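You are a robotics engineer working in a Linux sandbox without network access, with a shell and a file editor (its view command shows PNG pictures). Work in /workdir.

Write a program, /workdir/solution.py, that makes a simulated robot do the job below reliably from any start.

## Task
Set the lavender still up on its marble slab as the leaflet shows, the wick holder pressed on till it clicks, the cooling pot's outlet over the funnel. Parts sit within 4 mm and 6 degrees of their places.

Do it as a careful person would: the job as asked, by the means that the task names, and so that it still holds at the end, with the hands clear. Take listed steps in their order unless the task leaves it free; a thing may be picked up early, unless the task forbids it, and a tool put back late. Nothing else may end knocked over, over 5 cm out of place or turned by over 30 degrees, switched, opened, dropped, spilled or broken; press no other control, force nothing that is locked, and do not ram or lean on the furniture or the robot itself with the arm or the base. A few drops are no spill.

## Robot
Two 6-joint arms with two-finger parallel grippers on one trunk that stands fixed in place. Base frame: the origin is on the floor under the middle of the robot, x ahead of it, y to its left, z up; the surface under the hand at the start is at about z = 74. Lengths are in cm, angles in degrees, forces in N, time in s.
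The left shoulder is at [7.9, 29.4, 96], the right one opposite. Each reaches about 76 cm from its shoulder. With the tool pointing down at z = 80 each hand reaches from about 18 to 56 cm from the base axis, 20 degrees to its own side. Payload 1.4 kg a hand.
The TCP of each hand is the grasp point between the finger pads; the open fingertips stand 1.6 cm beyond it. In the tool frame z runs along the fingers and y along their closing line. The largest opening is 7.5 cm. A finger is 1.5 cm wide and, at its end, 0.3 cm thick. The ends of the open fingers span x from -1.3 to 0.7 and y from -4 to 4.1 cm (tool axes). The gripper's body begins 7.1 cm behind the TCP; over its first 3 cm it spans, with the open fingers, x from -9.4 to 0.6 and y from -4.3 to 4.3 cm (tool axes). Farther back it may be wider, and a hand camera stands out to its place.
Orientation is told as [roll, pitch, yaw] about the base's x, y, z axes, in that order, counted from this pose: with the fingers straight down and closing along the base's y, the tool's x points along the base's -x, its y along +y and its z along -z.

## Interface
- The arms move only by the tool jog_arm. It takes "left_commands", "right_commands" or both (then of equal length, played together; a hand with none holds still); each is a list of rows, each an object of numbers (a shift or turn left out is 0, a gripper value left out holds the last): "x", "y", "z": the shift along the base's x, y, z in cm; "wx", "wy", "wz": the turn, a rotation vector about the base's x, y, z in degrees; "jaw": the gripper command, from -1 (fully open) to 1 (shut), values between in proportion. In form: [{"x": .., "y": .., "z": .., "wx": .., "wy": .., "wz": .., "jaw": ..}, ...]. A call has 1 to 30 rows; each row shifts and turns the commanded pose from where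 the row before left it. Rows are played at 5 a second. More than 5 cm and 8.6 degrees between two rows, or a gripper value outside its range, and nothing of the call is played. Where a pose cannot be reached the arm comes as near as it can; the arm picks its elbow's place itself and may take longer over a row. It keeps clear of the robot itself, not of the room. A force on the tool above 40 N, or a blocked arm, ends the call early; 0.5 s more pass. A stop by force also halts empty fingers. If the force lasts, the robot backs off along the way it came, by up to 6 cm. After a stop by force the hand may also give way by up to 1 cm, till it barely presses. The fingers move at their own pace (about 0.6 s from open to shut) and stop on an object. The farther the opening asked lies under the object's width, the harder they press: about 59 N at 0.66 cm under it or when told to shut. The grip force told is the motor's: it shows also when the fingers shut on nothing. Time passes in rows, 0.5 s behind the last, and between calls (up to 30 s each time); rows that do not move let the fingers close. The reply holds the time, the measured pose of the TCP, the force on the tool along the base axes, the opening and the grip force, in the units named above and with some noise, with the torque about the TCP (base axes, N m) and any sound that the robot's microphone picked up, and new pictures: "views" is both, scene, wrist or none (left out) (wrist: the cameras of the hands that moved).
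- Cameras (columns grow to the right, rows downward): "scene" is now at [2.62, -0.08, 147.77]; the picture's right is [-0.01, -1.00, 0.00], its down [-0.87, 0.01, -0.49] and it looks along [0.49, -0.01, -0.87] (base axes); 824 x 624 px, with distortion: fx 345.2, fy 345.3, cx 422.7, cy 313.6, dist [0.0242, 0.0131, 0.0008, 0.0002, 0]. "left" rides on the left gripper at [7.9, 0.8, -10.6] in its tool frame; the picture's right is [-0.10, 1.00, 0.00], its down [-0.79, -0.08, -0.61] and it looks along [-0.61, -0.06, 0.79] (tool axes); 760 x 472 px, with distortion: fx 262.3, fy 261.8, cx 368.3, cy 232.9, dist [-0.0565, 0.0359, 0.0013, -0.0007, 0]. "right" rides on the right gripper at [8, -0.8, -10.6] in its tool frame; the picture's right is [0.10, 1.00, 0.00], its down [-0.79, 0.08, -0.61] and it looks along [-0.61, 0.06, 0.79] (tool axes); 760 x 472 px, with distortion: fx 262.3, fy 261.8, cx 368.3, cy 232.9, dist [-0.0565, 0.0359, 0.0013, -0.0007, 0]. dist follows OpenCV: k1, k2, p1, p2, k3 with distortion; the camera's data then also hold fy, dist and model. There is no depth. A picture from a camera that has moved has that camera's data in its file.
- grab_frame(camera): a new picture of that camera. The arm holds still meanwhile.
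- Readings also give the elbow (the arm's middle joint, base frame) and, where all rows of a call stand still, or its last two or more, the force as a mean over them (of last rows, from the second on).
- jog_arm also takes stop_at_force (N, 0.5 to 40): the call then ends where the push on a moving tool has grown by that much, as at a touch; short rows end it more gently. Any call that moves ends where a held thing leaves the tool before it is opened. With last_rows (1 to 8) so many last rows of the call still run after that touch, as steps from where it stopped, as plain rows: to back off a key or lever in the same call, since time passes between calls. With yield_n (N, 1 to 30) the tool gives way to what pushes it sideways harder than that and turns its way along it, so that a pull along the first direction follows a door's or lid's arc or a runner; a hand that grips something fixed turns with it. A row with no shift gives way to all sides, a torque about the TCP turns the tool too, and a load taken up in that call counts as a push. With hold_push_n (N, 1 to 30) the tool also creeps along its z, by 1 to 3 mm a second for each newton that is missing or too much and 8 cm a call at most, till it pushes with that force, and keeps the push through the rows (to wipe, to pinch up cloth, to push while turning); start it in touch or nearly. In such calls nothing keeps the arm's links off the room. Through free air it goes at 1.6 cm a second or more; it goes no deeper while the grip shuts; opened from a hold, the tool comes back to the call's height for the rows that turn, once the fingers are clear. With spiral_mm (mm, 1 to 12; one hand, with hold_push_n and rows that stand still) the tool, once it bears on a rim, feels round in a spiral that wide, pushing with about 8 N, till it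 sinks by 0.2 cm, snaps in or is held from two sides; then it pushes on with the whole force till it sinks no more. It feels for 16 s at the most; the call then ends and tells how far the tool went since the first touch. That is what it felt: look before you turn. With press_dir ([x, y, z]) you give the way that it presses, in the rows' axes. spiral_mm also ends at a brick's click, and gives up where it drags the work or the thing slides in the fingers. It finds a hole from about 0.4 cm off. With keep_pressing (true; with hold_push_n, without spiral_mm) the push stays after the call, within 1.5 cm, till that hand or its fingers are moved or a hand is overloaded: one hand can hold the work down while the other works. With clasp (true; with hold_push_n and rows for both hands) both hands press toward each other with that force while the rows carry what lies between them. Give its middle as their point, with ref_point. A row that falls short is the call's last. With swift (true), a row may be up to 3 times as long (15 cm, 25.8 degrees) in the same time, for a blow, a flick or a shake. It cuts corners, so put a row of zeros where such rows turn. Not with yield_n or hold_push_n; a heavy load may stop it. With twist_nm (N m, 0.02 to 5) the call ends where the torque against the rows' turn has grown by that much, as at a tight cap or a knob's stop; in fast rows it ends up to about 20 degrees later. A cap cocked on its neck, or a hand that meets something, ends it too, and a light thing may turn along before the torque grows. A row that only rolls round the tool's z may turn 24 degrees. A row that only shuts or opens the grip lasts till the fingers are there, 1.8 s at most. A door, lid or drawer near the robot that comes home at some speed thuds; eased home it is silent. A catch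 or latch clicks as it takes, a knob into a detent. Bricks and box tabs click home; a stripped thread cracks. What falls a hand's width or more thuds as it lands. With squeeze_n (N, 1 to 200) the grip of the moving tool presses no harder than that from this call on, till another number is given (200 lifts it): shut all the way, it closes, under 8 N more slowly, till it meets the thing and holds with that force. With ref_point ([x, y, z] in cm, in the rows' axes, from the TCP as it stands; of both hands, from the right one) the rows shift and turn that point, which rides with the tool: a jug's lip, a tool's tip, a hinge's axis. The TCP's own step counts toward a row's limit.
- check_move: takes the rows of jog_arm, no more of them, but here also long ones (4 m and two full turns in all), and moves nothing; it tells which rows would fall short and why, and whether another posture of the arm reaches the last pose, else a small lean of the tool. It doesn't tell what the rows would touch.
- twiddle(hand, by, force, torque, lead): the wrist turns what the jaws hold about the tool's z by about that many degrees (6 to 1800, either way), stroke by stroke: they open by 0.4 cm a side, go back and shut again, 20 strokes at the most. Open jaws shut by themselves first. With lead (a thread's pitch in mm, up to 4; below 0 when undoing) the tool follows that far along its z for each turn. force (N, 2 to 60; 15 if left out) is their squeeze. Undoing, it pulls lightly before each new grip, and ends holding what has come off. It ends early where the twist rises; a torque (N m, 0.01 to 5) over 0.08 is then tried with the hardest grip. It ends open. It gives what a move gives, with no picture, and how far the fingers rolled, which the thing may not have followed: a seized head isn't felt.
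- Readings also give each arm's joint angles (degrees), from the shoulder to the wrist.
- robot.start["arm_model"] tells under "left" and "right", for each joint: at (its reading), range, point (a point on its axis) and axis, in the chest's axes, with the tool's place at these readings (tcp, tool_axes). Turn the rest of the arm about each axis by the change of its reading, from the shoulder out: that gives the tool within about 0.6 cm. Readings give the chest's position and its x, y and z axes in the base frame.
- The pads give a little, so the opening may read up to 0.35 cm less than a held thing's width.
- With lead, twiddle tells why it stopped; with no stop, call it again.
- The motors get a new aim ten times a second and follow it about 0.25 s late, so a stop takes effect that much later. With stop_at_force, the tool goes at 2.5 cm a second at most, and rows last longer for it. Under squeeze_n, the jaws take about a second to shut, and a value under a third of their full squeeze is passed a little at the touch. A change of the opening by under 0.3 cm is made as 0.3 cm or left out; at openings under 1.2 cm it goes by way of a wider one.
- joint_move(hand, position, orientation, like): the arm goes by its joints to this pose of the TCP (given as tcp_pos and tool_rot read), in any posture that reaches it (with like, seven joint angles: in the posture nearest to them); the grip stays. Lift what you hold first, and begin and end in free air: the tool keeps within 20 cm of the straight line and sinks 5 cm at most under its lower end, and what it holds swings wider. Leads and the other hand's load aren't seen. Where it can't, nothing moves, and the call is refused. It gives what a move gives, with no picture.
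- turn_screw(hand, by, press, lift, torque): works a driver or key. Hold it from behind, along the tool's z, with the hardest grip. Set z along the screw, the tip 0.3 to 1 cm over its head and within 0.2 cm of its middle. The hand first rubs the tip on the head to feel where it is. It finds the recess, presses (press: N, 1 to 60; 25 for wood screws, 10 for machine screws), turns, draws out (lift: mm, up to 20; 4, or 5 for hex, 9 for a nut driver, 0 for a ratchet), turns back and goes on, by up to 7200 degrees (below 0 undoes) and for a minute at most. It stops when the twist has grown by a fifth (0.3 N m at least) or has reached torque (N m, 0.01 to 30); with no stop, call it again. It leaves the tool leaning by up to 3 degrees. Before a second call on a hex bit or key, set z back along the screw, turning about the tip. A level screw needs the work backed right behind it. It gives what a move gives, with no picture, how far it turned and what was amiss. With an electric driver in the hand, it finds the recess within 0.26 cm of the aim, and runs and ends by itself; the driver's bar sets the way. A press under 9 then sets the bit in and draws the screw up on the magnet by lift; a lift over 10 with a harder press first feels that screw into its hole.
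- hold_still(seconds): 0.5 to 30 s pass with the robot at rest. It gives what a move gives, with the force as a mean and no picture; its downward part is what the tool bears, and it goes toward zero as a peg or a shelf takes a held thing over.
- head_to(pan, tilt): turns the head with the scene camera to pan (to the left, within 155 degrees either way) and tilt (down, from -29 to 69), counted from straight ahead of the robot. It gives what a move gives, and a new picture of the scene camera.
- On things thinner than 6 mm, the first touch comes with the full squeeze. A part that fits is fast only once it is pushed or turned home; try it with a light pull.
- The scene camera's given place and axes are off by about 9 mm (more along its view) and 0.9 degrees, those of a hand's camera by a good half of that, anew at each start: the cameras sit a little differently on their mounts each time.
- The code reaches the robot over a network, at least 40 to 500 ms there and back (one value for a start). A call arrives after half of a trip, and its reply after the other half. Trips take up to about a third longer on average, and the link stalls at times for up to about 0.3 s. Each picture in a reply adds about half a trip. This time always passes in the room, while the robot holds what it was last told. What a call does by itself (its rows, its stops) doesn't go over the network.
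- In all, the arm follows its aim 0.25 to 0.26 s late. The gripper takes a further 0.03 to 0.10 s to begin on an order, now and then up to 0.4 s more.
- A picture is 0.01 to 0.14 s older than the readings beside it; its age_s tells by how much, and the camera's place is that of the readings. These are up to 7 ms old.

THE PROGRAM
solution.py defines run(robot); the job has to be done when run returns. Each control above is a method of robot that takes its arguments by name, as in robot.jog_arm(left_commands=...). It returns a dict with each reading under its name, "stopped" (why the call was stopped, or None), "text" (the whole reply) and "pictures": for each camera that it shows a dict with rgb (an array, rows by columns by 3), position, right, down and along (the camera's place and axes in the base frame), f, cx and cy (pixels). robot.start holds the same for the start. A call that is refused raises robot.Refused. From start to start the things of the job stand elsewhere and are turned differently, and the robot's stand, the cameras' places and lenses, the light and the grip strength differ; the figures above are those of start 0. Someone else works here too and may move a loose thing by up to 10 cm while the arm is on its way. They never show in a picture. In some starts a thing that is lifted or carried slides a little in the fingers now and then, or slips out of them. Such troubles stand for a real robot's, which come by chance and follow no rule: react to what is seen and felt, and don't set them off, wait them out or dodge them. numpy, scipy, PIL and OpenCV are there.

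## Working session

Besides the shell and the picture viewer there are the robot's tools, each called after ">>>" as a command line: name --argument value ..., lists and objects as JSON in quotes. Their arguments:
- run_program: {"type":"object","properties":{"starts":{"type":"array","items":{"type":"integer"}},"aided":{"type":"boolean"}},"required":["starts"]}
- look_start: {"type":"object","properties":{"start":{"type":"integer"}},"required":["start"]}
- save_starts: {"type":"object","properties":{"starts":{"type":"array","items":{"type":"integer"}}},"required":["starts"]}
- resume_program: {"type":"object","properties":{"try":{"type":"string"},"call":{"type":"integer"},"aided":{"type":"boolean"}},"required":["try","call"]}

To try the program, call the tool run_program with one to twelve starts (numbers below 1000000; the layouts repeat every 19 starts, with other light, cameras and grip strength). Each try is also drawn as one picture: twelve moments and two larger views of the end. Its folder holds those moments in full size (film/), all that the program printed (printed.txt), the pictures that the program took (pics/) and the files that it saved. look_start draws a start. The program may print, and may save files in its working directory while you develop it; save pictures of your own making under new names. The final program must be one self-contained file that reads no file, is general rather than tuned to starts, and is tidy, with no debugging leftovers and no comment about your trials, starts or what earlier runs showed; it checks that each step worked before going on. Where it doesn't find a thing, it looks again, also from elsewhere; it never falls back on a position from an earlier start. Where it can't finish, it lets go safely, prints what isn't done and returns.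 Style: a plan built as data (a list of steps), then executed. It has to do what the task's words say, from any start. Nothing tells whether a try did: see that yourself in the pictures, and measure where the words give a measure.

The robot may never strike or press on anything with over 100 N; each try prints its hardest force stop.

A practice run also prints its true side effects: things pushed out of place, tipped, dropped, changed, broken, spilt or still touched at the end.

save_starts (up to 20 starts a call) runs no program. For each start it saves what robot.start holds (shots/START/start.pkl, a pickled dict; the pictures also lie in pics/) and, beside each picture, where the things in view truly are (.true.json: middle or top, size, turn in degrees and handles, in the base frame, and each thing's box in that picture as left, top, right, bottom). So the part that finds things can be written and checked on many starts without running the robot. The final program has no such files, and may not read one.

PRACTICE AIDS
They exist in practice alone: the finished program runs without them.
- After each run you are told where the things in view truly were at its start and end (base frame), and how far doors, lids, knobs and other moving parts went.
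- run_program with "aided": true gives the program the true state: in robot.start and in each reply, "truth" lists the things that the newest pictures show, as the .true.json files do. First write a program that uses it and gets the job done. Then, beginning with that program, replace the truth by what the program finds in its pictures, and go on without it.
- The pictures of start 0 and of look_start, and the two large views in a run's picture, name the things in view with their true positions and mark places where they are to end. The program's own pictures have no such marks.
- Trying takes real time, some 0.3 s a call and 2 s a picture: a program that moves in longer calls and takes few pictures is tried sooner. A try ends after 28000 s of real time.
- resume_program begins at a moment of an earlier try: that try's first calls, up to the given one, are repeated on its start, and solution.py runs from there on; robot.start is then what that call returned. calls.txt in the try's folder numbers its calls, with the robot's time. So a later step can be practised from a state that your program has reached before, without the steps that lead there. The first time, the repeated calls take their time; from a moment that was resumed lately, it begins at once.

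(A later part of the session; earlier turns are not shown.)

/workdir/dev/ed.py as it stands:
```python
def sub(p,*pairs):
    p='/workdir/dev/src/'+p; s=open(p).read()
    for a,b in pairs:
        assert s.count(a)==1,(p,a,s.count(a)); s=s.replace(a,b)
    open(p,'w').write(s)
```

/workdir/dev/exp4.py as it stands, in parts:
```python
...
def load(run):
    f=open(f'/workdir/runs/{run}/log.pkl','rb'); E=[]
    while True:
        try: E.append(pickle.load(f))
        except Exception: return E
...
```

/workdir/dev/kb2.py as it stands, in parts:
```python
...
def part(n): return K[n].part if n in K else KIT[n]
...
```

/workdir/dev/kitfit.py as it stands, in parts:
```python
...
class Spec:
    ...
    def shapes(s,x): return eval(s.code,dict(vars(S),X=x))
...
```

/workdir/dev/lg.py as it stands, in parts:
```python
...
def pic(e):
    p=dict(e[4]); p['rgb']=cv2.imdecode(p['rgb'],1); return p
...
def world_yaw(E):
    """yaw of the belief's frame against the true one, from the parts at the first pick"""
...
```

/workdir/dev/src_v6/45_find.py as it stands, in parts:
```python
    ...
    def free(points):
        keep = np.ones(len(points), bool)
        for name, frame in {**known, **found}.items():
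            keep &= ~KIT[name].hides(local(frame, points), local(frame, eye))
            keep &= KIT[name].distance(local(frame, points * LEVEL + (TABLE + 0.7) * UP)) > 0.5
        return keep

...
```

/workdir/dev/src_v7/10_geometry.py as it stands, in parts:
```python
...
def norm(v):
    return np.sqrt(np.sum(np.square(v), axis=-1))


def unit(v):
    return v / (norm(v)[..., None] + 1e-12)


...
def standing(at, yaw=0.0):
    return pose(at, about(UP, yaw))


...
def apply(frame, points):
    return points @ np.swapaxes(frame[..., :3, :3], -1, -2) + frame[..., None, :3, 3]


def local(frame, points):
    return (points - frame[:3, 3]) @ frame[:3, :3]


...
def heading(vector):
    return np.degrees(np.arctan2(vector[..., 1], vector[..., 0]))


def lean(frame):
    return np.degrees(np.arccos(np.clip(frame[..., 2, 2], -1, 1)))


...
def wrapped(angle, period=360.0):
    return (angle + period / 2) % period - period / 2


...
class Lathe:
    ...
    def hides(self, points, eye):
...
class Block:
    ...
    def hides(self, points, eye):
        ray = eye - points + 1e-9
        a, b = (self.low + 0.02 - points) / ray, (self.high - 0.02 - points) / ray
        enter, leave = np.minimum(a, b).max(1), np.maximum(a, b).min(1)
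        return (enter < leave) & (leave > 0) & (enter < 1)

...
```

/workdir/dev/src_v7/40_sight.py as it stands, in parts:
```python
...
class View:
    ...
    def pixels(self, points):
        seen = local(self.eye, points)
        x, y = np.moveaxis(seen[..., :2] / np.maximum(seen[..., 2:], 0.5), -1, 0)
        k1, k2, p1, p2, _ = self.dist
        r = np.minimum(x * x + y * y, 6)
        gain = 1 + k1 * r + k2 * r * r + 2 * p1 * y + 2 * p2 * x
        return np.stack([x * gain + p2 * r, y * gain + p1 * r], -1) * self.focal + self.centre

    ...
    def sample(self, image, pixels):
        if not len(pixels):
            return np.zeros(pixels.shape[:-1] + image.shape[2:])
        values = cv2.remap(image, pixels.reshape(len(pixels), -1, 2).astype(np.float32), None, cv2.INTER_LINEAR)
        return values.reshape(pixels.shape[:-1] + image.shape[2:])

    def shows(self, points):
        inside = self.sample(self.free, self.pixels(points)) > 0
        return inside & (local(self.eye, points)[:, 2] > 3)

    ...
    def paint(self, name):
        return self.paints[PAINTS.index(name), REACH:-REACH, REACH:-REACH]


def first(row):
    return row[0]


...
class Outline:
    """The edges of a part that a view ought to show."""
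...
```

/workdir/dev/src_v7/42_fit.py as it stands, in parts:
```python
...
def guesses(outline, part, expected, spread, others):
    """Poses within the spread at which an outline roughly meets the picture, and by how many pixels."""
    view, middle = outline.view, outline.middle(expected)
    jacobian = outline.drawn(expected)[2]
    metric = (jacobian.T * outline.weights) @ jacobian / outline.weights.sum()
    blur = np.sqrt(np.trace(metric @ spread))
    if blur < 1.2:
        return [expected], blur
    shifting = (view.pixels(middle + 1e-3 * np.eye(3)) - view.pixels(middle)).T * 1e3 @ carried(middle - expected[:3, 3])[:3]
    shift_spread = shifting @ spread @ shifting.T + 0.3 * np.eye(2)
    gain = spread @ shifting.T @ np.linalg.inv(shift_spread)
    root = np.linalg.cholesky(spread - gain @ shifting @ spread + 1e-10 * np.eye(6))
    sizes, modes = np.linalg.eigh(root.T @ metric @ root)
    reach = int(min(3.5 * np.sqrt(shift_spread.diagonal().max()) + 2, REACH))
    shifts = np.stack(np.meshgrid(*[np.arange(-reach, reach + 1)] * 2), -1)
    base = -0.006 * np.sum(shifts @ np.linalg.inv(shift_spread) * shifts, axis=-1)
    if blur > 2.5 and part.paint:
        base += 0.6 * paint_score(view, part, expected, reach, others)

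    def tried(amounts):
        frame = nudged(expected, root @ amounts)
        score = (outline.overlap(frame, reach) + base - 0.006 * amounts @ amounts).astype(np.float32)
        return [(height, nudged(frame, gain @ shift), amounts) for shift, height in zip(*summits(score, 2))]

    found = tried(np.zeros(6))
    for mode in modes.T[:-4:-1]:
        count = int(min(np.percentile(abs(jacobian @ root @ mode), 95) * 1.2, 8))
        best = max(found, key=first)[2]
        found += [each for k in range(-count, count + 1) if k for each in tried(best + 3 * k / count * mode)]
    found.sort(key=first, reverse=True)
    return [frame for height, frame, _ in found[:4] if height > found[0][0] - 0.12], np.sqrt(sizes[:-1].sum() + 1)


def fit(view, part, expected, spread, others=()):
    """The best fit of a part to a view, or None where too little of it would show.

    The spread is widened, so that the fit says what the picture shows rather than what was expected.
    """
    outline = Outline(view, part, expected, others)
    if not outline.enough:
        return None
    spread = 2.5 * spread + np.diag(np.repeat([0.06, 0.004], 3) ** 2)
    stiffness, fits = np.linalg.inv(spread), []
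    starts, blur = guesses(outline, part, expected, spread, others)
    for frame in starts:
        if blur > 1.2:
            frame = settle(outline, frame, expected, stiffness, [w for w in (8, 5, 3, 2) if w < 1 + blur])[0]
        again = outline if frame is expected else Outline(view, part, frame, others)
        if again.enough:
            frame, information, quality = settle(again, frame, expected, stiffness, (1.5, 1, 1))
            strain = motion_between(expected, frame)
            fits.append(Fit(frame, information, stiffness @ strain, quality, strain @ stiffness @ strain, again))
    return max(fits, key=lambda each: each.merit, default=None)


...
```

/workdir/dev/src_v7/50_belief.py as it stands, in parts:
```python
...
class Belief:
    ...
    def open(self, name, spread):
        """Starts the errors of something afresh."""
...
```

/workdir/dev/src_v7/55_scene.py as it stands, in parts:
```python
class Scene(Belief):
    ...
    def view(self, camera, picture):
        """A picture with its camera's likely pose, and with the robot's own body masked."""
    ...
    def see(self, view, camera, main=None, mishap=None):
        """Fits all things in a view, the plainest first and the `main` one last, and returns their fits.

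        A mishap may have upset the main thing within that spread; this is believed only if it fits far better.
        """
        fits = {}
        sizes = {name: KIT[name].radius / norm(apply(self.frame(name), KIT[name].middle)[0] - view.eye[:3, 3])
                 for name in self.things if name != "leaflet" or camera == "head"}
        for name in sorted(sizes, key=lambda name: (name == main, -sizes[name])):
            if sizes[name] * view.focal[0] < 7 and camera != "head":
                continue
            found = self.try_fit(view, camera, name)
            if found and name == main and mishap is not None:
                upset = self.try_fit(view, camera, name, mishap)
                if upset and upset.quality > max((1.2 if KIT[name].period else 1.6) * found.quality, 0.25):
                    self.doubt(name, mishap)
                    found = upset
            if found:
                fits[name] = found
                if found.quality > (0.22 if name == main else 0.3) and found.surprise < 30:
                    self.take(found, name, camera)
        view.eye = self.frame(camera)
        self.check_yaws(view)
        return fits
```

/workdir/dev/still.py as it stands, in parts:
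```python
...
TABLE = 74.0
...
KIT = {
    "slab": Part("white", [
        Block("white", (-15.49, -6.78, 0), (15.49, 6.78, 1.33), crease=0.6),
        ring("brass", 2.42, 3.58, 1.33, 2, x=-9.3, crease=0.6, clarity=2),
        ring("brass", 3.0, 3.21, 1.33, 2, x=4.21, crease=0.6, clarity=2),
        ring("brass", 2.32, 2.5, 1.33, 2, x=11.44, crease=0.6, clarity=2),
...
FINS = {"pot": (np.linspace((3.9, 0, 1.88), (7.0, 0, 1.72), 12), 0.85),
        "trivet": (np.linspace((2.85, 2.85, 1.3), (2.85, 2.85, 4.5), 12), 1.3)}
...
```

```bash
cd /workdir/dev; cat > hr3.py <<'EOF'
import pickle,sys,numpy as np
R=[r for f in sys.argv[1:] for r in pickle.load(open(f,'rb'))]
f=lambda x:x and f'q{x[0]:.2f} s{x[1]:.0f} e{x[2]:.1f} l{x[3]:.0f} w{x[4]:.0f}'
for r in R:
    if r['nplain'] and r['uplain'] and (max(r['before'],r['nplain'][2])>.45 or r['uplain'][0]>r['nplain'][0]+.07): print(r['run'],r['n'],r['name'][:5],'tilt',r['tilt'],f"before {r['before']:.1f} |",f(r['nplain']),'|',f(r['uplain']))
EOF
python hr3.py hr_a.pkl hr_b.pkl
```

```text
035_start37 61 wick  tilt 0 before 0.1 | q0.50 s0 e0.1 l1 w34 | q0.57 s0 e0.1 l2 w35
035_start37 311 therm tilt 2 before 1.0 | q0.30 s0 e1.1 l3 w31 | q0.86 s1 e0.1 l1 w34
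035_start37 313 therm tilt 24 before 1.1 | q0.45 s0 e1.1 l1 w43 | q0.65 s4 e0.2 l24 w25
035_start37 320 therm tilt 25 before 1.1 | q0.48 s0 e1.1 l1 w43 | q0.77 s5 e0.2 l24 w34
035_start37 322 therm tilt 24 before 1.0 | q0.47 s0 e1.0 l1 w43 | q0.58 s4 e0.2 l24 w28
035_start37 329 therm tilt 25 before 1.1 | q0.44 s0 e1.1 l2 w43 | q0.67 s4 e0.3 l25 w24
035_start37 331 therm tilt 25 before 1.0 | q0.46 s0 e1.0 l1 w42 | q0.70 s5 e0.3 l26 w27
035_start37 341 therm tilt 25 before 1.0 | q0.47 s0 e1.0 l1 w42 | q0.46 s5 e0.2 l28 w32
035_start37 343 therm tilt 25 before 1.0 | q0.47 s0 e1.0 l1 w42 | q0.55 s4 e0.1 l23 w28
035_start37 354 therm tilt 25 before 1.1 | q0.45 s0 e1.1 l1 w43 | q0.44 s5 e0.1 l25 w32
035_start37 356 therm tilt 25 before 1.1 | q0.46 s0 e1.1 l1 w43 | q0.74 s5 e0.1 l25 w37
035_start37 363 therm tilt 25 before 1.1 | q0.48 s0 e1.1 l1 w42 | q0.67 s4 e0.2 l25 w35
035_start32 50 wick  tilt 1 before 0.1 | q0.32 s0 e0.1 l1 w38 | q0.49 s0 e0.1 l8 w37
035_start32 241 pot tilt 0 before 0.3 | q0.55 s1 e0.5 l1 w166 | q0.57 s0 e0.5 l1 w166
035_start32 242 pot tilt 1 before 0.5 | q0.56 s1 e0.5 l1 w166 | q0.57 s0 e0.5 l1 w166
035_start32 247 pot tilt 1 before 0.5 | q0.60 s0 e0.5 l0 w161 | q0.60 s0 e0.5 l0 w161
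035_start32 282 coil tilt 2 before 0.2 | q0.37 s0 e0.2 l0 w54 | q0.46 s0 e0.3 l1 w54
035_start32 368 therm tilt 1 before 1.1 | q0.37 s0 e1.1 l1 w35 | q0.70 s3 e0.3 l1 w42
035_start32 373 therm tilt 1 before 1.1 | q0.37 s0 e1.1 l1 w42 | q0.74 s2 e0.2 l1 w37
035_start32 375 therm tilt 1 before 1.1 | q0.34 s0 e1.1 l0 w42 | q0.79 s2 e0.4 l0 w40
035_start32 382 therm tilt 1 before 1.1 | q0.41 s0 e1.1 l2 w34 | q0.70 s2 e0.2 l1 w39
035_start32 384 therm tilt 0 before 1.0 | q0.42 s1 e1.1 l3 w40 | q0.63 s2 e0.5 l0 w45
035_start32 389 therm tilt 1 before 1.2 | q0.35 s0 e1.1 l1 w42 | q0.78 s2 e0.3 l1 w36
035_start32 391 therm tilt 1 before 1.0 | q0.30 s0 e1.0 l0 w41 | q0.75 s3 e0.5 l1 w42
035_start32 402 therm tilt 2 before 1.1 | q0.36 s0 e1.1 l0 w42 | q0.74 s2 e0.2 l1 w36
035_start32 411 therm tilt 1 before 1.1 | q0.39 s0 e1.0 l1 w40 | q0.78 s2 e0.2 l1 w36
035_start36 51 wick  tilt 1 before 0.2 | q0.49 s0 e0.1 l1 w32 | q0.65 s0 e0.2 l6 w22
035_start36 55 wick  tilt 5 before 1.2 | q0.51 s1 e1.2 l3 w24 | q0.58 s1 e1.5 l5 w27
035_start36 56 wick  tilt 8 before 1.1 | q0.68 s0 e1.0 l1 w24 | q0.68 s0 e1.0 l1 w28
035_start36 59 wick  tilt 6 before 1.0 | q0.65 s0 e1.1 l1 w22 | q0.73 s0 e1.2 l2 w27
035_start36 197 flask tilt 1 before 0.2 | q0.39 s0 e0.3 l0 w84 | q0.46 s1 e0.3 l2 w85
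035_start36 222 funne tilt 54 before 0.1 | q0.60 s0 e0.2 l56 w49 | q0.68 s0 e0.3 l55 w47
035_start36 291 pot tilt 1 before 3.8 | q0.49 s1 e3.9 l1 w249 | q0.49 s0 e3.9 l1 w249
035_start36 292 pot tilt 0 before 4.0 | q0.46 s0 e4.0 l0 w249 | q0.48 s2 e4.0 l0 w251
035_start36 296 pot tilt 1 before 4.0 | q0.46 s1 e4.0 l1 w248 | q0.46 s0 e4.0 l1 w248
035_start36 306 coil tilt 1 before 3.8 | q0.46 s0 e3.8 l1 w92 | q0.47 s0 e3.8 l1 w92
035_start36 307 coil tilt 0 before 3.9 | q0.49 s0 e3.9 l0 w92 | q0.49 s0 e3.9 l0 w92
035_start36 316 coil tilt 1 before 3.9 | q0.50 s0 e3.9 l0 w51 | q0.60 s0 e3.9 l1 w51
029_start44 53 wick  tilt 2 before 0.1 | q0.27 s0 e0.1 l1 w40 | q0.37 s0 e0.1 l3 w38
029_start44 178 funne tilt 1 before 0.5 | q0.54 s1 e0.4 l1 w94 | q0.57 s0 e0.3 l1 w92
029_start44 179 funne tilt 2 before 0.5 | q0.54 s1 e0.4 l1 w93 | q0.56 s0 e0.3 l1 w92
027_start40 247 coil tilt 1 before 0.2 | q0.69 s1 e0.1 l1 w51 | q0.78 s0 e0.1 l1 w53
027_start40 259 pipe tilt 6 before 1.1 | q0.29 s2 e0.8 l2 w178 | q0.31 s0 e0.8 l2 w181
035_start33 48 wick  tilt 0 before 0.1 | q0.42 s0 e0.1 l0 w39 | q0.52 s5 e1.5 l15 w30
035_start34 181 flask tilt 0 before 0.1 | q0.39 s1 e0.1 l1 w95 | q0.49 s0 e0.1 l3 w95
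035_start34 187 flask tilt 1 before 0.1 | q0.43 s1 e0.2 l2 w84 | q0.52 s0 e0.2 l3 w77
035_start34 319 therm tilt 0 before 1.0 | q0.62 s28 e0.2 l1 w43 | q0.74 s1 e0.1 l2 w41
035_start34 320 therm tilt 0 before 1.1 | q0.33 s5 e1.5 l1 w31 | q0.74 s2 e0.2 l2 w39
035_start34 329 therm tilt 7 before 0.4 | q0.52 s1 e0.6 l2 w35 | q0.73 s0 e0.4 l2 w22
029_start49 60 wick  tilt 6 before 0.1 | q0.36 s0 e0.1 l1 w36 | q0.53 s0 e0.1 l5 w36
029_start49 269 pipe tilt 3 before 0.7 | q0.51 s3 e0.2 l2 w144 | q0.53 s0 e0.2 l3 w137
```

```bash
cd /workdir/dev; export OMP_NUM_THREADS=1 OPENBLAS_NUM_THREADS=1; cat > e1.py <<'EOF'
from ed import sub
sub('42_fit.py',
("""    \"\"\"Poses within the spread at which an outline roughly meets the picture, and by how many pixels.\"\"\"
""","""    \"\"\"Poses within the spread at which an outline roughly meets the picture, and by how many pixels.

    Colours count only for a part that is down on the table, since they are judged against its top.
    \"\"\"
"""),
("    if blur > 2.5 and part.paint:\n","    if blur > 2.5 and part.paint and apply(expected, part.skin)[:, 2].min() < TABLE + 2.5:\n"),
("""    return [frame for height, frame, _ in found[:4] if height > found[0][0] - 0.12], np.sqrt(sizes[:-1].sum() + 1)
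""","""    likely = [frame for height, frame, _ in found[:4] if height > found[0][0] - 0.12]
    return [expected] + likely, np.sqrt(sizes[:-1].sum() + 1)
"""),
("""        again = outline if frame is expected else Outline(view, part, frame, others)
""","""        again = outline if frame is expected else Outline(view, part, frame, others)
"""))
sub('55_scene.py',
("if upset and upset.quality > max((1.2 if KIT[name].period else 1.6) * found.quality, 0.25):",
 "if upset and upset.quality > max(found.quality + (0.08 if KIT[name].period else 0.15), 0.25):"))
EOF
python e1.py; ./build.sh; cat > yw.py <<'EOF'
"""raw samples along the fins for all logged views, against the true yaw"""
from lg import *
R=[]
for run in sys.argv[2:]:
    E=load(run); W=world_yaw(E); w=heading(W[:,0]); TT={}
    for e in E:
        if e[0]!='see': continue
        _,n,step,cam,p,before,doubts,Q,F,T,stack=e; sc=pickle.loads(before); v=None
        for name in FINS:
            if name not in T or name not in sc.things or T[name].get('tilt',0)>10 or lean(F[name])>10: continue
            if v is None:
                for k in sc.frames: pass
                v=sc.view(cam,pic(e)); v.eye=F[cam]
            part,(line,gap),eye=KIT[name],FINS[name],v.eye[:3,3]
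            frame=F[name]@standing((0,0,0),T[name]['yaw']-w-heading(F[name][:3,0]))
            frames=frame@standing((0,0,0),np.arange(0,360,2.0)); points=apply(frames,line)
            across=gap*unit(np.cross(points[:,-1:]-points[:,:1],points-eye)); flat=points.reshape(-1,3)
            seen=v.shows(flat)&~part.shapes[0].hides(local(frame,flat),local(frame,eye)); free=seen.copy()
            for m in sc.things:
                if m!=name: free&=~KIT[m].hides(local(F[m],flat),local(F[m],eye))
            if not seen.any(): continue
            lay={'ground':np.maximum(v.paint('table'),v.paint('white')),'metal':np.maximum(v.paint('brass'),v.paint('copper')),'brass':v.paint('brass'),'black':v.paint('black')}
            R.append(dict(run=run,n=n,name=name,cam=cam,held=bool(sc.carriers[name]),q=Q.get(name,(0,))[0],z=F[name][2,3],dist=norm(eye-frame[:3,3]),off=wrapped(heading(F[name][:3,0])+w-T[name]['yaw'],part.period),seen=seen.reshape(180,-1),free=free.reshape(180,-1),
                **{k:np.array([v.sample(a,v.pixels(points+j*across)) for j in (0,1,-1)],np.float16) for k,a in lay.items()}))
    pickle.dump(R,open(sys.argv[1],'wb'))
EOF
(timeout 550 python yw.py yw_a.pkl 035_start37 035_start32 035_start36 030_start12 029_start44 029_start46 027_start40 027_start42 035_start29 > hr_a.log 2>&1 &) ; timeout 550 python yw.py yw_b.pkl 035_start33 035_start34 035_start35 030_start13 030_start14 029_start45 029_start47 029_start49 027_start48 > hr_b.log 2>&1; while pgrep -f yw.py >/dev/null; do sleep 2; done; cat hr_?.log; ls -la yw_?.pkl
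```

```text
-rw-r--r-- 1 agent agent 59281900 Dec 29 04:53 yw_a.pkl
-rw-r--r-- 1 agent agent 50805383 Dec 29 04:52 yw_b.pkl
```

```bash
cd /workdir/dev; export OMP_NUM_THREADS=1 OPENBLAS_NUM_THREADS=1; cat > yw2.py <<'EOF'
import pickle,sys,numpy as np
from scipy.ndimage import gaussian_filter1d as G
R=[r for f in ('yw_a.pkl','yw_b.pkl') for r in pickle.load(open(f,'rb'))]
def score(r,kind,b):
    P=360 if r['name']=='pot' else 90; own=r['metal' if P==360 else 'black'].astype(float); g=r['ground'].astype(float)
    if kind=='old': s=((g[1]+g[2])/4+np.minimum(g[1],g[2])/2-g[0]-b)*r['seen']
    if kind=='oldfree': s=((g[1]+g[2])/4+np.minimum(g[1],g[2])/2-g[0]-b)*r['free']
    if kind=='own': s=(own[0]-(own[1]+own[2])/4-np.maximum(own[1],own[2])/2-b)*r['free']
    if kind=='own2': s=(own[0]-b-(1-b)*((own[1]+own[2])/4+np.maximum(own[1],own[2])/2))*r['free']
    if kind=='own3': s=((own[0]-b)*(1-((own[1]+own[2])/4+np.maximum(own[1],own[2])/2)))*r['free']
    if kind=='own4': s=((own[0]-b)*(1-np.maximum(own[1],own[2])))*r['free']
    return G(s.mean(1).reshape(-1,P//2).mean(0),1.5,mode='wrap')
if __name__=='__main__':
  for name in ('pot','trivet'):
    for kind,b in (('old',.15),('oldfree',.15),('own',.15),('own2',.15),('own3',.15),('own3',.3),('own4',.15),('own4',.3)):
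        out=[]
        for sel in (lambda r:r['cam']=='head',lambda r:r['cam']!='head' and not r['held'],lambda r:r['held']):
            A=[]
            for r in R:
                if r['name']==name and sel(r):
                    s=score(r,kind,b); k=np.arange(len(s)); d=np.minimum(k,len(s)-k)*2; A.append((s[d<=8].max(),s[d>16].max()))
            A=np.array(A); out.append(f"n{len(A)} true>.12 {np.mean(A[:,0]>.12):.2f} >.25 {np.mean(A[:,0]>.25):.2f} false>.12 {np.mean((A[:,1]>.12)&(A[:,1]>A[:,0])):.3f} max {A[A[:,1]>A[:,0],1].max(initial=0):.2f}")
        print(name,kind,b,' | '.join(out))
EOF
python yw2.py
```

```text
pot old 0.15 n59 true>.12 0.69 >.25 0.34 false>.12 0.034 max 0.23 | n807 true>.12 0.27 >.25 0.16 false>.12 0.055 max 0.59 | n77 true>.12 0.52 >.25 0.47 false>.12 0.039 max 0.41
pot oldfree 0.15 n59 true>.12 0.69 >.25 0.34 false>.12 0.034 max 0.23 | n807 true>.12 0.27 >.25 0.16 false>.12 0.053 max 0.59 | n77 true>.12 0.52 >.25 0.47 false>.12 0.039 max 0.41
pot own 0.15 n59 true>.12 0.54 >.25 0.39 false>.12 0.136 max 0.47 | n807 true>.12 0.34 >.25 0.27 false>.12 0.058 max 0.85 | n77 true>.12 0.81 >.25 0.60 false>.12 0.026 max 0.40
pot own2 0.15 n59 true>.12 0.81 >.25 0.39 false>.12 0.153 max 0.48 | n807 true>.12 0.37 >.25 0.29 false>.12 0.110 max 0.85 | n77 true>.12 0.86 >.25 0.71 false>.12 0.026 max 0.42
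pot own3 0.15 n59 true>.12 0.88 >.25 0.54 false>.12 0.153 max 0.53 | n807 true>.12 0.39 >.25 0.31 false>.12 0.162 max 0.85 | n77 true>.12 0.90 >.25 0.78 false>.12 0.052 max 0.46
pot own3 0.3 n59 true>.12 0.71 >.25 0.31 false>.12 0.136 max 0.39 | n807 true>.12 0.35 >.25 0.27 false>.12 0.090 max 0.70 | n77 true>.12 0.90 >.25 0.69 false>.12 0.026 max 0.34
pot own4 0.15 n59 true>.12 0.88 >.25 0.41 false>.12 0.153 max 0.52 | n807 true>.12 0.38 >.25 0.29 false>.12 0.083 max 0.85 | n77 true>.12 0.83 >.25 0.75 false>.12 0.039 max 0.46
pot own4 0.3 n59 true>.12 0.46 >.25 0.31 false>.12 0.136 max 0.39 | n807 true>.12 0.34 >.25 0.26 false>.12 0.048 max 0.70 | n77 true>.12 0.81 >.25 0.58 false>.12 0.026 max 0.34
trivet old 0.15 n60 true>.12 0.33 >.25 0.27 false>.12 0.033 max 0.36 | n890 true>.12 0.25 >.25 0.12 false>.12 0.040 max 0.52 | n55 true>.12 0.89 >.25 0.45 false>.12 0.036 max 0.36
trivet oldfree 0.15 n60 true>.12 0.33 >.25 0.27 false>.12 0.033 max 0.36 | n890 true>.12 0.27 >.25 0.12 false>.12 0.040 max 0.52 | n55 true>.12 0.89 >.25 0.44 false>.12 0.036 max 0.36
trivet own 0.15 n60 true>.12 0.45 >.25 0.27 false>.12 0.050 max 0.44 | n890 true>.12 0.59 >.25 0.31 false>.12 0.072 max 0.49 | n55 true>.12 0.87 >.25 0.56 false>.12 0.018 max 0.49
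trivet own2 0.15 n60 true>.12 0.45 >.25 0.33 false>.12 0.033 max 0.50 | n890 true>.12 0.62 >.25 0.34 false>.12 0.076 max 0.53 | n55 true>.12 0.89 >.25 0.65 false>.12 0.018 max 0.53
trivet own3 0.15 n60 true>.12 0.58 >.25 0.37 false>.12 0.033 max 0.50 | n890 true>.12 0.65 >.25 0.39 false>.12 0.106 max 0.54 | n55 true>.12 0.95 >.25 0.80 false>.12 0.036 max 0.53
trivet own3 0.3 n60 true>.12 0.43 >.25 0.33 false>.12 0.033 max 0.41 | n890 true>.12 0.56 >.25 0.29 false>.12 0.073 max 0.44 | n55 true>.12 0.89 >.25 0.62 false>.12 0.018 max 0.43
trivet own4 0.15 n60 true>.12 0.58 >.25 0.33 false>.12 0.067 max 0.40 | n890 true>.12 0.63 >.25 0.36 false>.12 0.104 max 0.50 | n55 true>.12 0.93 >.25 0.73 false>.12 0.036 max 0.45
trivet own4 0.3 n60 true>.12 0.42 >.25 0.25 false>.12 0.033 max 0.33 | n890 true>.12 0.52 >.25 0.23 false>.12 0.071 max 0.40 | n55 true>.12 0.84 >.25 0.53 false>.12 0.018 max 0.37
```

```bash
cd /workdir/dev; export OMP_NUM_THREADS=1 OPENBLAS_NUM_THREADS=1; cat > yw3.py <<'EOF'
from yw2 import *
for name in ('pot','trivet'):
  L=[]
  for r in R:
    if r['name']==name:
        s=score(r,'own4',.2); k=np.arange(len(s)); d=np.minimum(k,len(s)-k)*2; t,f=s[d<=8].max(),s[d>16].max()
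        if f>t and f>.2: L.append(f"{r['run']}:{r['n']} {r['cam'][:1]}{'H'*r['held']} q{r['q']:.2f} d{r['dist']:.0f} z{r['z']:.0f} off{r['off']:.0f} true{t:.2f} false{f:.2f}@{np.where(d>16,s,-9).argmax()*2}")
  print(name); print('\n'.join(L))
EOF
python yw3.py
```

```text
pot
035_start37:35 l q0.42 d41 z74 off1 true0.31 false0.33@144
035_start37:45 l q0.51 d41 z74 off1 true0.26 false0.30@128
035_start37:188 r q0.47 d34 z74 off1 true0.00 false0.28@112
035_start37:189 r q0.46 d32 z74 off1 true0.00 false0.31@118
035_start37:232 r q0.00 d24 z74 off1 true0.00 false0.21@110
035_start32:194 r q0.46 d40 z74 off-0 true0.00 false0.24@230
035_start32:198 r q0.48 d40 z74 off-0 true0.00 false0.22@234
035_start32:257 rH q0.49 d18 z84 off0 true0.04 false0.25@216
035_start36:59 l q0.00 d40 z74 off0 true0.00 false0.21@294
030_start12:23 r q0.53 d34 z74 off-63 true-0.16 false0.21@298
030_start12:174 r q0.57 d23 z74 off-62 true-0.20 false0.45@298
030_start12:175 r q0.56 d20 z74 off-62 true-0.19 false0.44@298
030_start12:179 rH q0.58 d20 z78 off-61 true-0.19 false0.42@298
029_start44:28 l q0.38 d82 z74 off1 true0.17 false0.25@36
029_start44:31 l q0.40 d82 z74 off1 true0.51 false0.55@18
029_start44:115 l q0.35 d69 z74 off1 true0.31 false0.39@30
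029_start44:119 l q0.30 d69 z74 off1 true0.14 false0.35@36
029_start46:187 l q0.51 d48 z74 off-0 true0.00 false0.22@336
035_start35:28 l q0.25 d81 z74 off141 true0.00 false0.46@124
030_start14:5 h q0.58 d84 z74 off-45 true-0.15 false0.48@316
030_start14:7 l q0.49 d65 z74 off-44 true-0.08 false0.27@316
030_start14:11 l q0.47 d48 z74 off-44 true-0.07 false0.39@316
030_start14:17 r q0.55 d38 z74 off-44 true-0.14 false0.24@316
030_start14:23 r q0.50 d35 z74 off-44 true-0.16 false0.54@316
030_start14:151 r q0.70 d25 z74 off-45 true-0.10 false0.53@316
030_start14:159 r q0.62 d25 z74 off-45 true-0.12 false0.56@314
029_start45:259 h q0.47 d76 z82 off1 true0.32 false0.47@302
029_start45:266 h q0.48 d76 z82 off1 true0.32 false0.47@302
029_start45:273 h q0.47 d76 z82 off1 true0.32 false0.46@302
029_start45:280 h q0.48 d76 z82 off1 true0.32 false0.46@302
029_start45:287 h q0.47 d76 z82 off1 true0.32 false0.47@302
029_start45:294 h q0.47 d76 z82 off1 true0.32 false0.47@302
029_start45:301 h q0.47 d76 z82 off0 true0.32 false0.47@302
029_start47:66 l q0.47 d99 z74 off-1 true0.09 false0.25@326
029_start49:138 l q0.49 d47 z74 off1 true0.00 false0.22@184
029_start49:208 r q0.54 d34 z74 off0 true0.06 false0.26@130
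029_start49:214 r q0.50 d34 z74 off0 true0.09 false0.22@152
029_start49:217 r q0.50 d35 z74 off0 true0.05 false0.20@130
029_start49:265 r q0.62 d39 z82 off-1 true0.80 false0.80@342
027_start48:34 l q0.28 d36 z74 off-1 true0.22 false0.25@18
027_start48:42 l q0.14 d36 z74 off-1 true0.10 false0.30@18
trivet
035_start32:13 l q0.50 d35 z74 off1 true0.28 false0.38@58
035_start36:13 l q0.66 d33 z74 off0 true0.19 false0.37@46
030_start12:5 h q0.63 d85 z74 off28 true0.07 false0.38@32
030_start12:13 l q0.60 d33 z74 off28 true0.27 false0.46@34
030_start12:17 r q0.31 d70 z74 off28 true0.10 false0.39@26
030_start12:21 r q0.37 d55 z74 off28 true0.09 false0.41@28
030_start12:27 l q0.54 d31 z74 off28 true0.07 false0.33@28
030_start12:28 l q0.51 d29 z74 off28 true0.09 false0.32@28
030_start12:31 l q0.51 d30 z74 off28 true0.08 false0.34@30
030_start12:41 l q0.60 d26 z74 off28 true0.19 false0.42@32
030_start12:58 l q0.58 d31 z74 off28 true0.04 false0.43@24
030_start12:97 l q0.61 d21 z74 off29 true0.20 false0.35@32
030_start12:98 l q0.59 d17 z74 off29 true0.06 false0.32@30
030_start12:101 lH q0.55 d17 z78 off28 true-0.02 false0.43@26
029_start46:13 l q0.59 d33 z74 off-0 true0.30 false0.32@62
029_start46:83 l q0.59 d25 z75 off-0 true0.19 false0.20@44
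027_start40:13 l q0.61 d32 z74 off0 true0.37 false0.40@44
027_start42:7 l q0.55 d40 z74 off-1 true0.19 false0.25@22
027_start42:13 l q0.56 d36 z74 off-0 true0.27 false0.35@40
027_start42:41 l q0.60 d24 z74 off-0 true0.05 false0.25@28
030_start13:87 l q0.36 d24 z74 off10 true0.19 false0.20@18
030_start13:89 l q0.47 d26 z74 off10 true0.25 false0.25@18
030_start13:91 l q0.28 d32 z74 off10 true0.29 false0.32@18
030_start13:92 l q0.29 d31 z74 off10 true0.14 false0.22@18
030_start13:103 l q0.53 d22 z74 off10 true0.17 false0.20@18
030_start13:164 l q0.36 d33 z74 off10 true0.18 false0.21@18
030_start13:200 l q0.42 d20 z74 off11 true0.37 false0.41@18
030_start14:5 h q0.63 d85 z74 off-43 true0.13 false0.30@44
030_start14:7 l q0.62 d37 z74 off-44 true0.20 false0.29@50
030_start14:13 l q0.57 d33 z74 off-44 true0.23 false0.37@48
030_start14:17 r q0.37 d65 z74 off-44 true-0.00 false0.35@50
030_start14:21 r q0.42 d50 z74 off-44 true-0.06 false0.31@50
030_start14:86 l q0.56 d23 z74 off-44 true0.00 false0.23@40
030_start14:102 r q0.39 d43 z74 off-44 true-0.07 false0.29@42
030_start14:104 r q0.35 d50 z74 off-44 true0.06 false0.27@52
030_start14:147 r q0.40 d42 z74 off-44 true-0.06 false0.29@46
030_start14:205 r q0.44 d34 z74 off-44 true0.18 false0.28@42
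030_start14:215 r q0.43 d50 z74 off-44 true-0.00 false0.27@56
030_start14:219 l q0.59 d19 z74 off-44 true0.21 false0.37@42
030_start14:220 l q0.53 d16 z74 off-44 true0.16 false0.26@46
029_start45:86 l q0.56 d26 z75 off-1 true0.20 false0.21@34
027_start48:13 l q0.37 d38 z74 off0 true0.23 false0.30@30
```

```bash
cd /workdir/dev; export OMP_NUM_THREADS=1 OPENBLAS_NUM_THREADS=1; cat > yw4.py <<'EOF'
from yw2 import *
import itertools
def sc(r,kind,b):
    P=360 if r['name']=='pot' else 90; own=r['metal' if P==360 else 'black'].astype(float); g=r['ground'].astype(float)
    if kind=='own': s=(own[0]-b)*(1-np.maximum(own[1],own[2]))
    if kind=='both': s=(own[0]-b)*(g[1]+g[2])/2*(1-np.maximum(own[1],own[2]))
    if kind=='min': s=(own[0]-b)*np.minimum(g[1],g[2])
    return G((s*r['free']).mean(1).reshape(-1,P//2).mean(0),1.5,mode='wrap')
for name in ('pot','trivet'):
  for kind,b,keep in itertools.product(('own','both'),(.2,.3),(.85,)):
    bad=[]; sure=[]
    for run in dict.fromkeys(r['run'] for r in R):
        if run in('030_start12','030_start14','030_start13'): continue
        ev=0; first=None; last=None
        for r in R:
            if r['run']==run and r['name']==name and r['q']>.3:
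                s=sc(r,kind,b); ev=ev+s*min(1,(30/r['dist'])**1); k=np.arange(len(s)); d=np.minimum(k,len(s)-k)*2
                t,f=ev[d<=8].max(),ev[d>16].max()
                if f>t: bad.append(f"{run[-2:]}:{r['n']}({f:.2f}/{t:.2f})")
                if r['held'] and first is None: first=last; sure.append(f'{first[0]:.1f}/{first[1]:.1f}')
                last=t,f
    print(name,kind,b,len(bad),' '.join(bad[:14]),'\n    at pick',' '.join(sure))
EOF
python yw4.py
```

```text
pot own 0.2 0  
    at pick 6.3/0.8 5.4/-0.8 0.2/-0.0 3.9/-0.2 6.8/-0.1 3.2/-0.4 4.6/0.0 3.1/-0.2 3.8/-0.2 3.2/-0.7 7.2/-0.4 3.1/-0.0 5.0/-0.2
pot own 0.3 2 32:7(0.00/-0.00) 32:11(0.00/-0.02) 
    at pick 5.1/0.2 4.1/-1.2 0.1/-0.0 3.0/-0.5 5.5/-0.1 2.7/-0.7 3.8/-0.1 2.5/-0.3 3.0/-0.2 2.6/-1.1 6.0/-0.6 2.5/-0.0 4.1/-1.4
pot both 0.2 0  
    at pick 4.2/0.3 3.2/-0.7 0.1/-0.0 3.2/-0.3 2.4/-0.1 1.9/-0.3 1.8/-0.0 1.2/-0.2 3.1/-0.1 1.8/-0.4 4.3/-0.4 2.9/-0.0 2.8/-0.5
pot both 0.3 3 32:7(0.00/-0.00) 32:11(0.00/-0.01) 42:5(-0.00/-0.00) 
    at pick 3.4/0.1 2.3/-1.1 0.1/-0.0 2.5/-0.5 1.9/-0.1 1.6/-0.4 1.5/-0.0 1.0/-0.3 2.6/-0.2 1.5/-0.6 3.6/-0.6 2.4/-0.0 2.3/-0.8
trivet own 0.2 2 44:7(0.20/0.14) 42:7(0.25/0.25) 
    at pick 4.6/1.3 1.9/0.8 2.7/0.7 3.6/1.3 1.9/1.2 2.4/1.1 2.8/1.4 3.2/1.3 3.4/1.3 2.7/1.0 4.9/1.7 2.2/0.5 2.4/0.8
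trivet own 0.3 2 44:7(0.17/0.12) 42:7(0.21/0.19) 
    at pick 3.9/1.0 1.6/0.6 2.2/0.5 3.1/1.0 1.5/0.8 2.0/0.8 2.4/0.9 2.7/1.0 2.9/0.9 2.3/0.8 4.2/1.2 1.8/0.3 2.1/0.7
trivet both 0.2 7 32:13(0.49/0.46) 36:5(0.06/0.05) 44:7(0.12/0.09) 46:13(0.34/0.33) 40:7(0.23/0.17) 40:13(0.43/0.40) 42:7(0.23/0.21) 
    at pick 3.3/1.0 1.4/0.6 2.0/0.5 2.9/0.9 1.5/0.9 1.6/0.7 2.2/1.1 2.3/0.9 2.7/0.9 1.9/0.7 3.6/1.3 1.3/0.3 1.9/0.7
trivet both 0.3 5 32:13(0.41/0.39) 44:7(0.10/0.07) 40:7(0.18/0.14) 40:13(0.35/0.32) 42:7(0.19/0.16) 
    at pick 2.8/0.8 1.2/0.5 1.7/0.4 2.5/0.7 1.2/0.7 1.4/0.5 1.9/0.7 2.0/0.7 2.3/0.7 1.6/0.6 3.1/1.0 1.2/0.2 1.7/0.6
```

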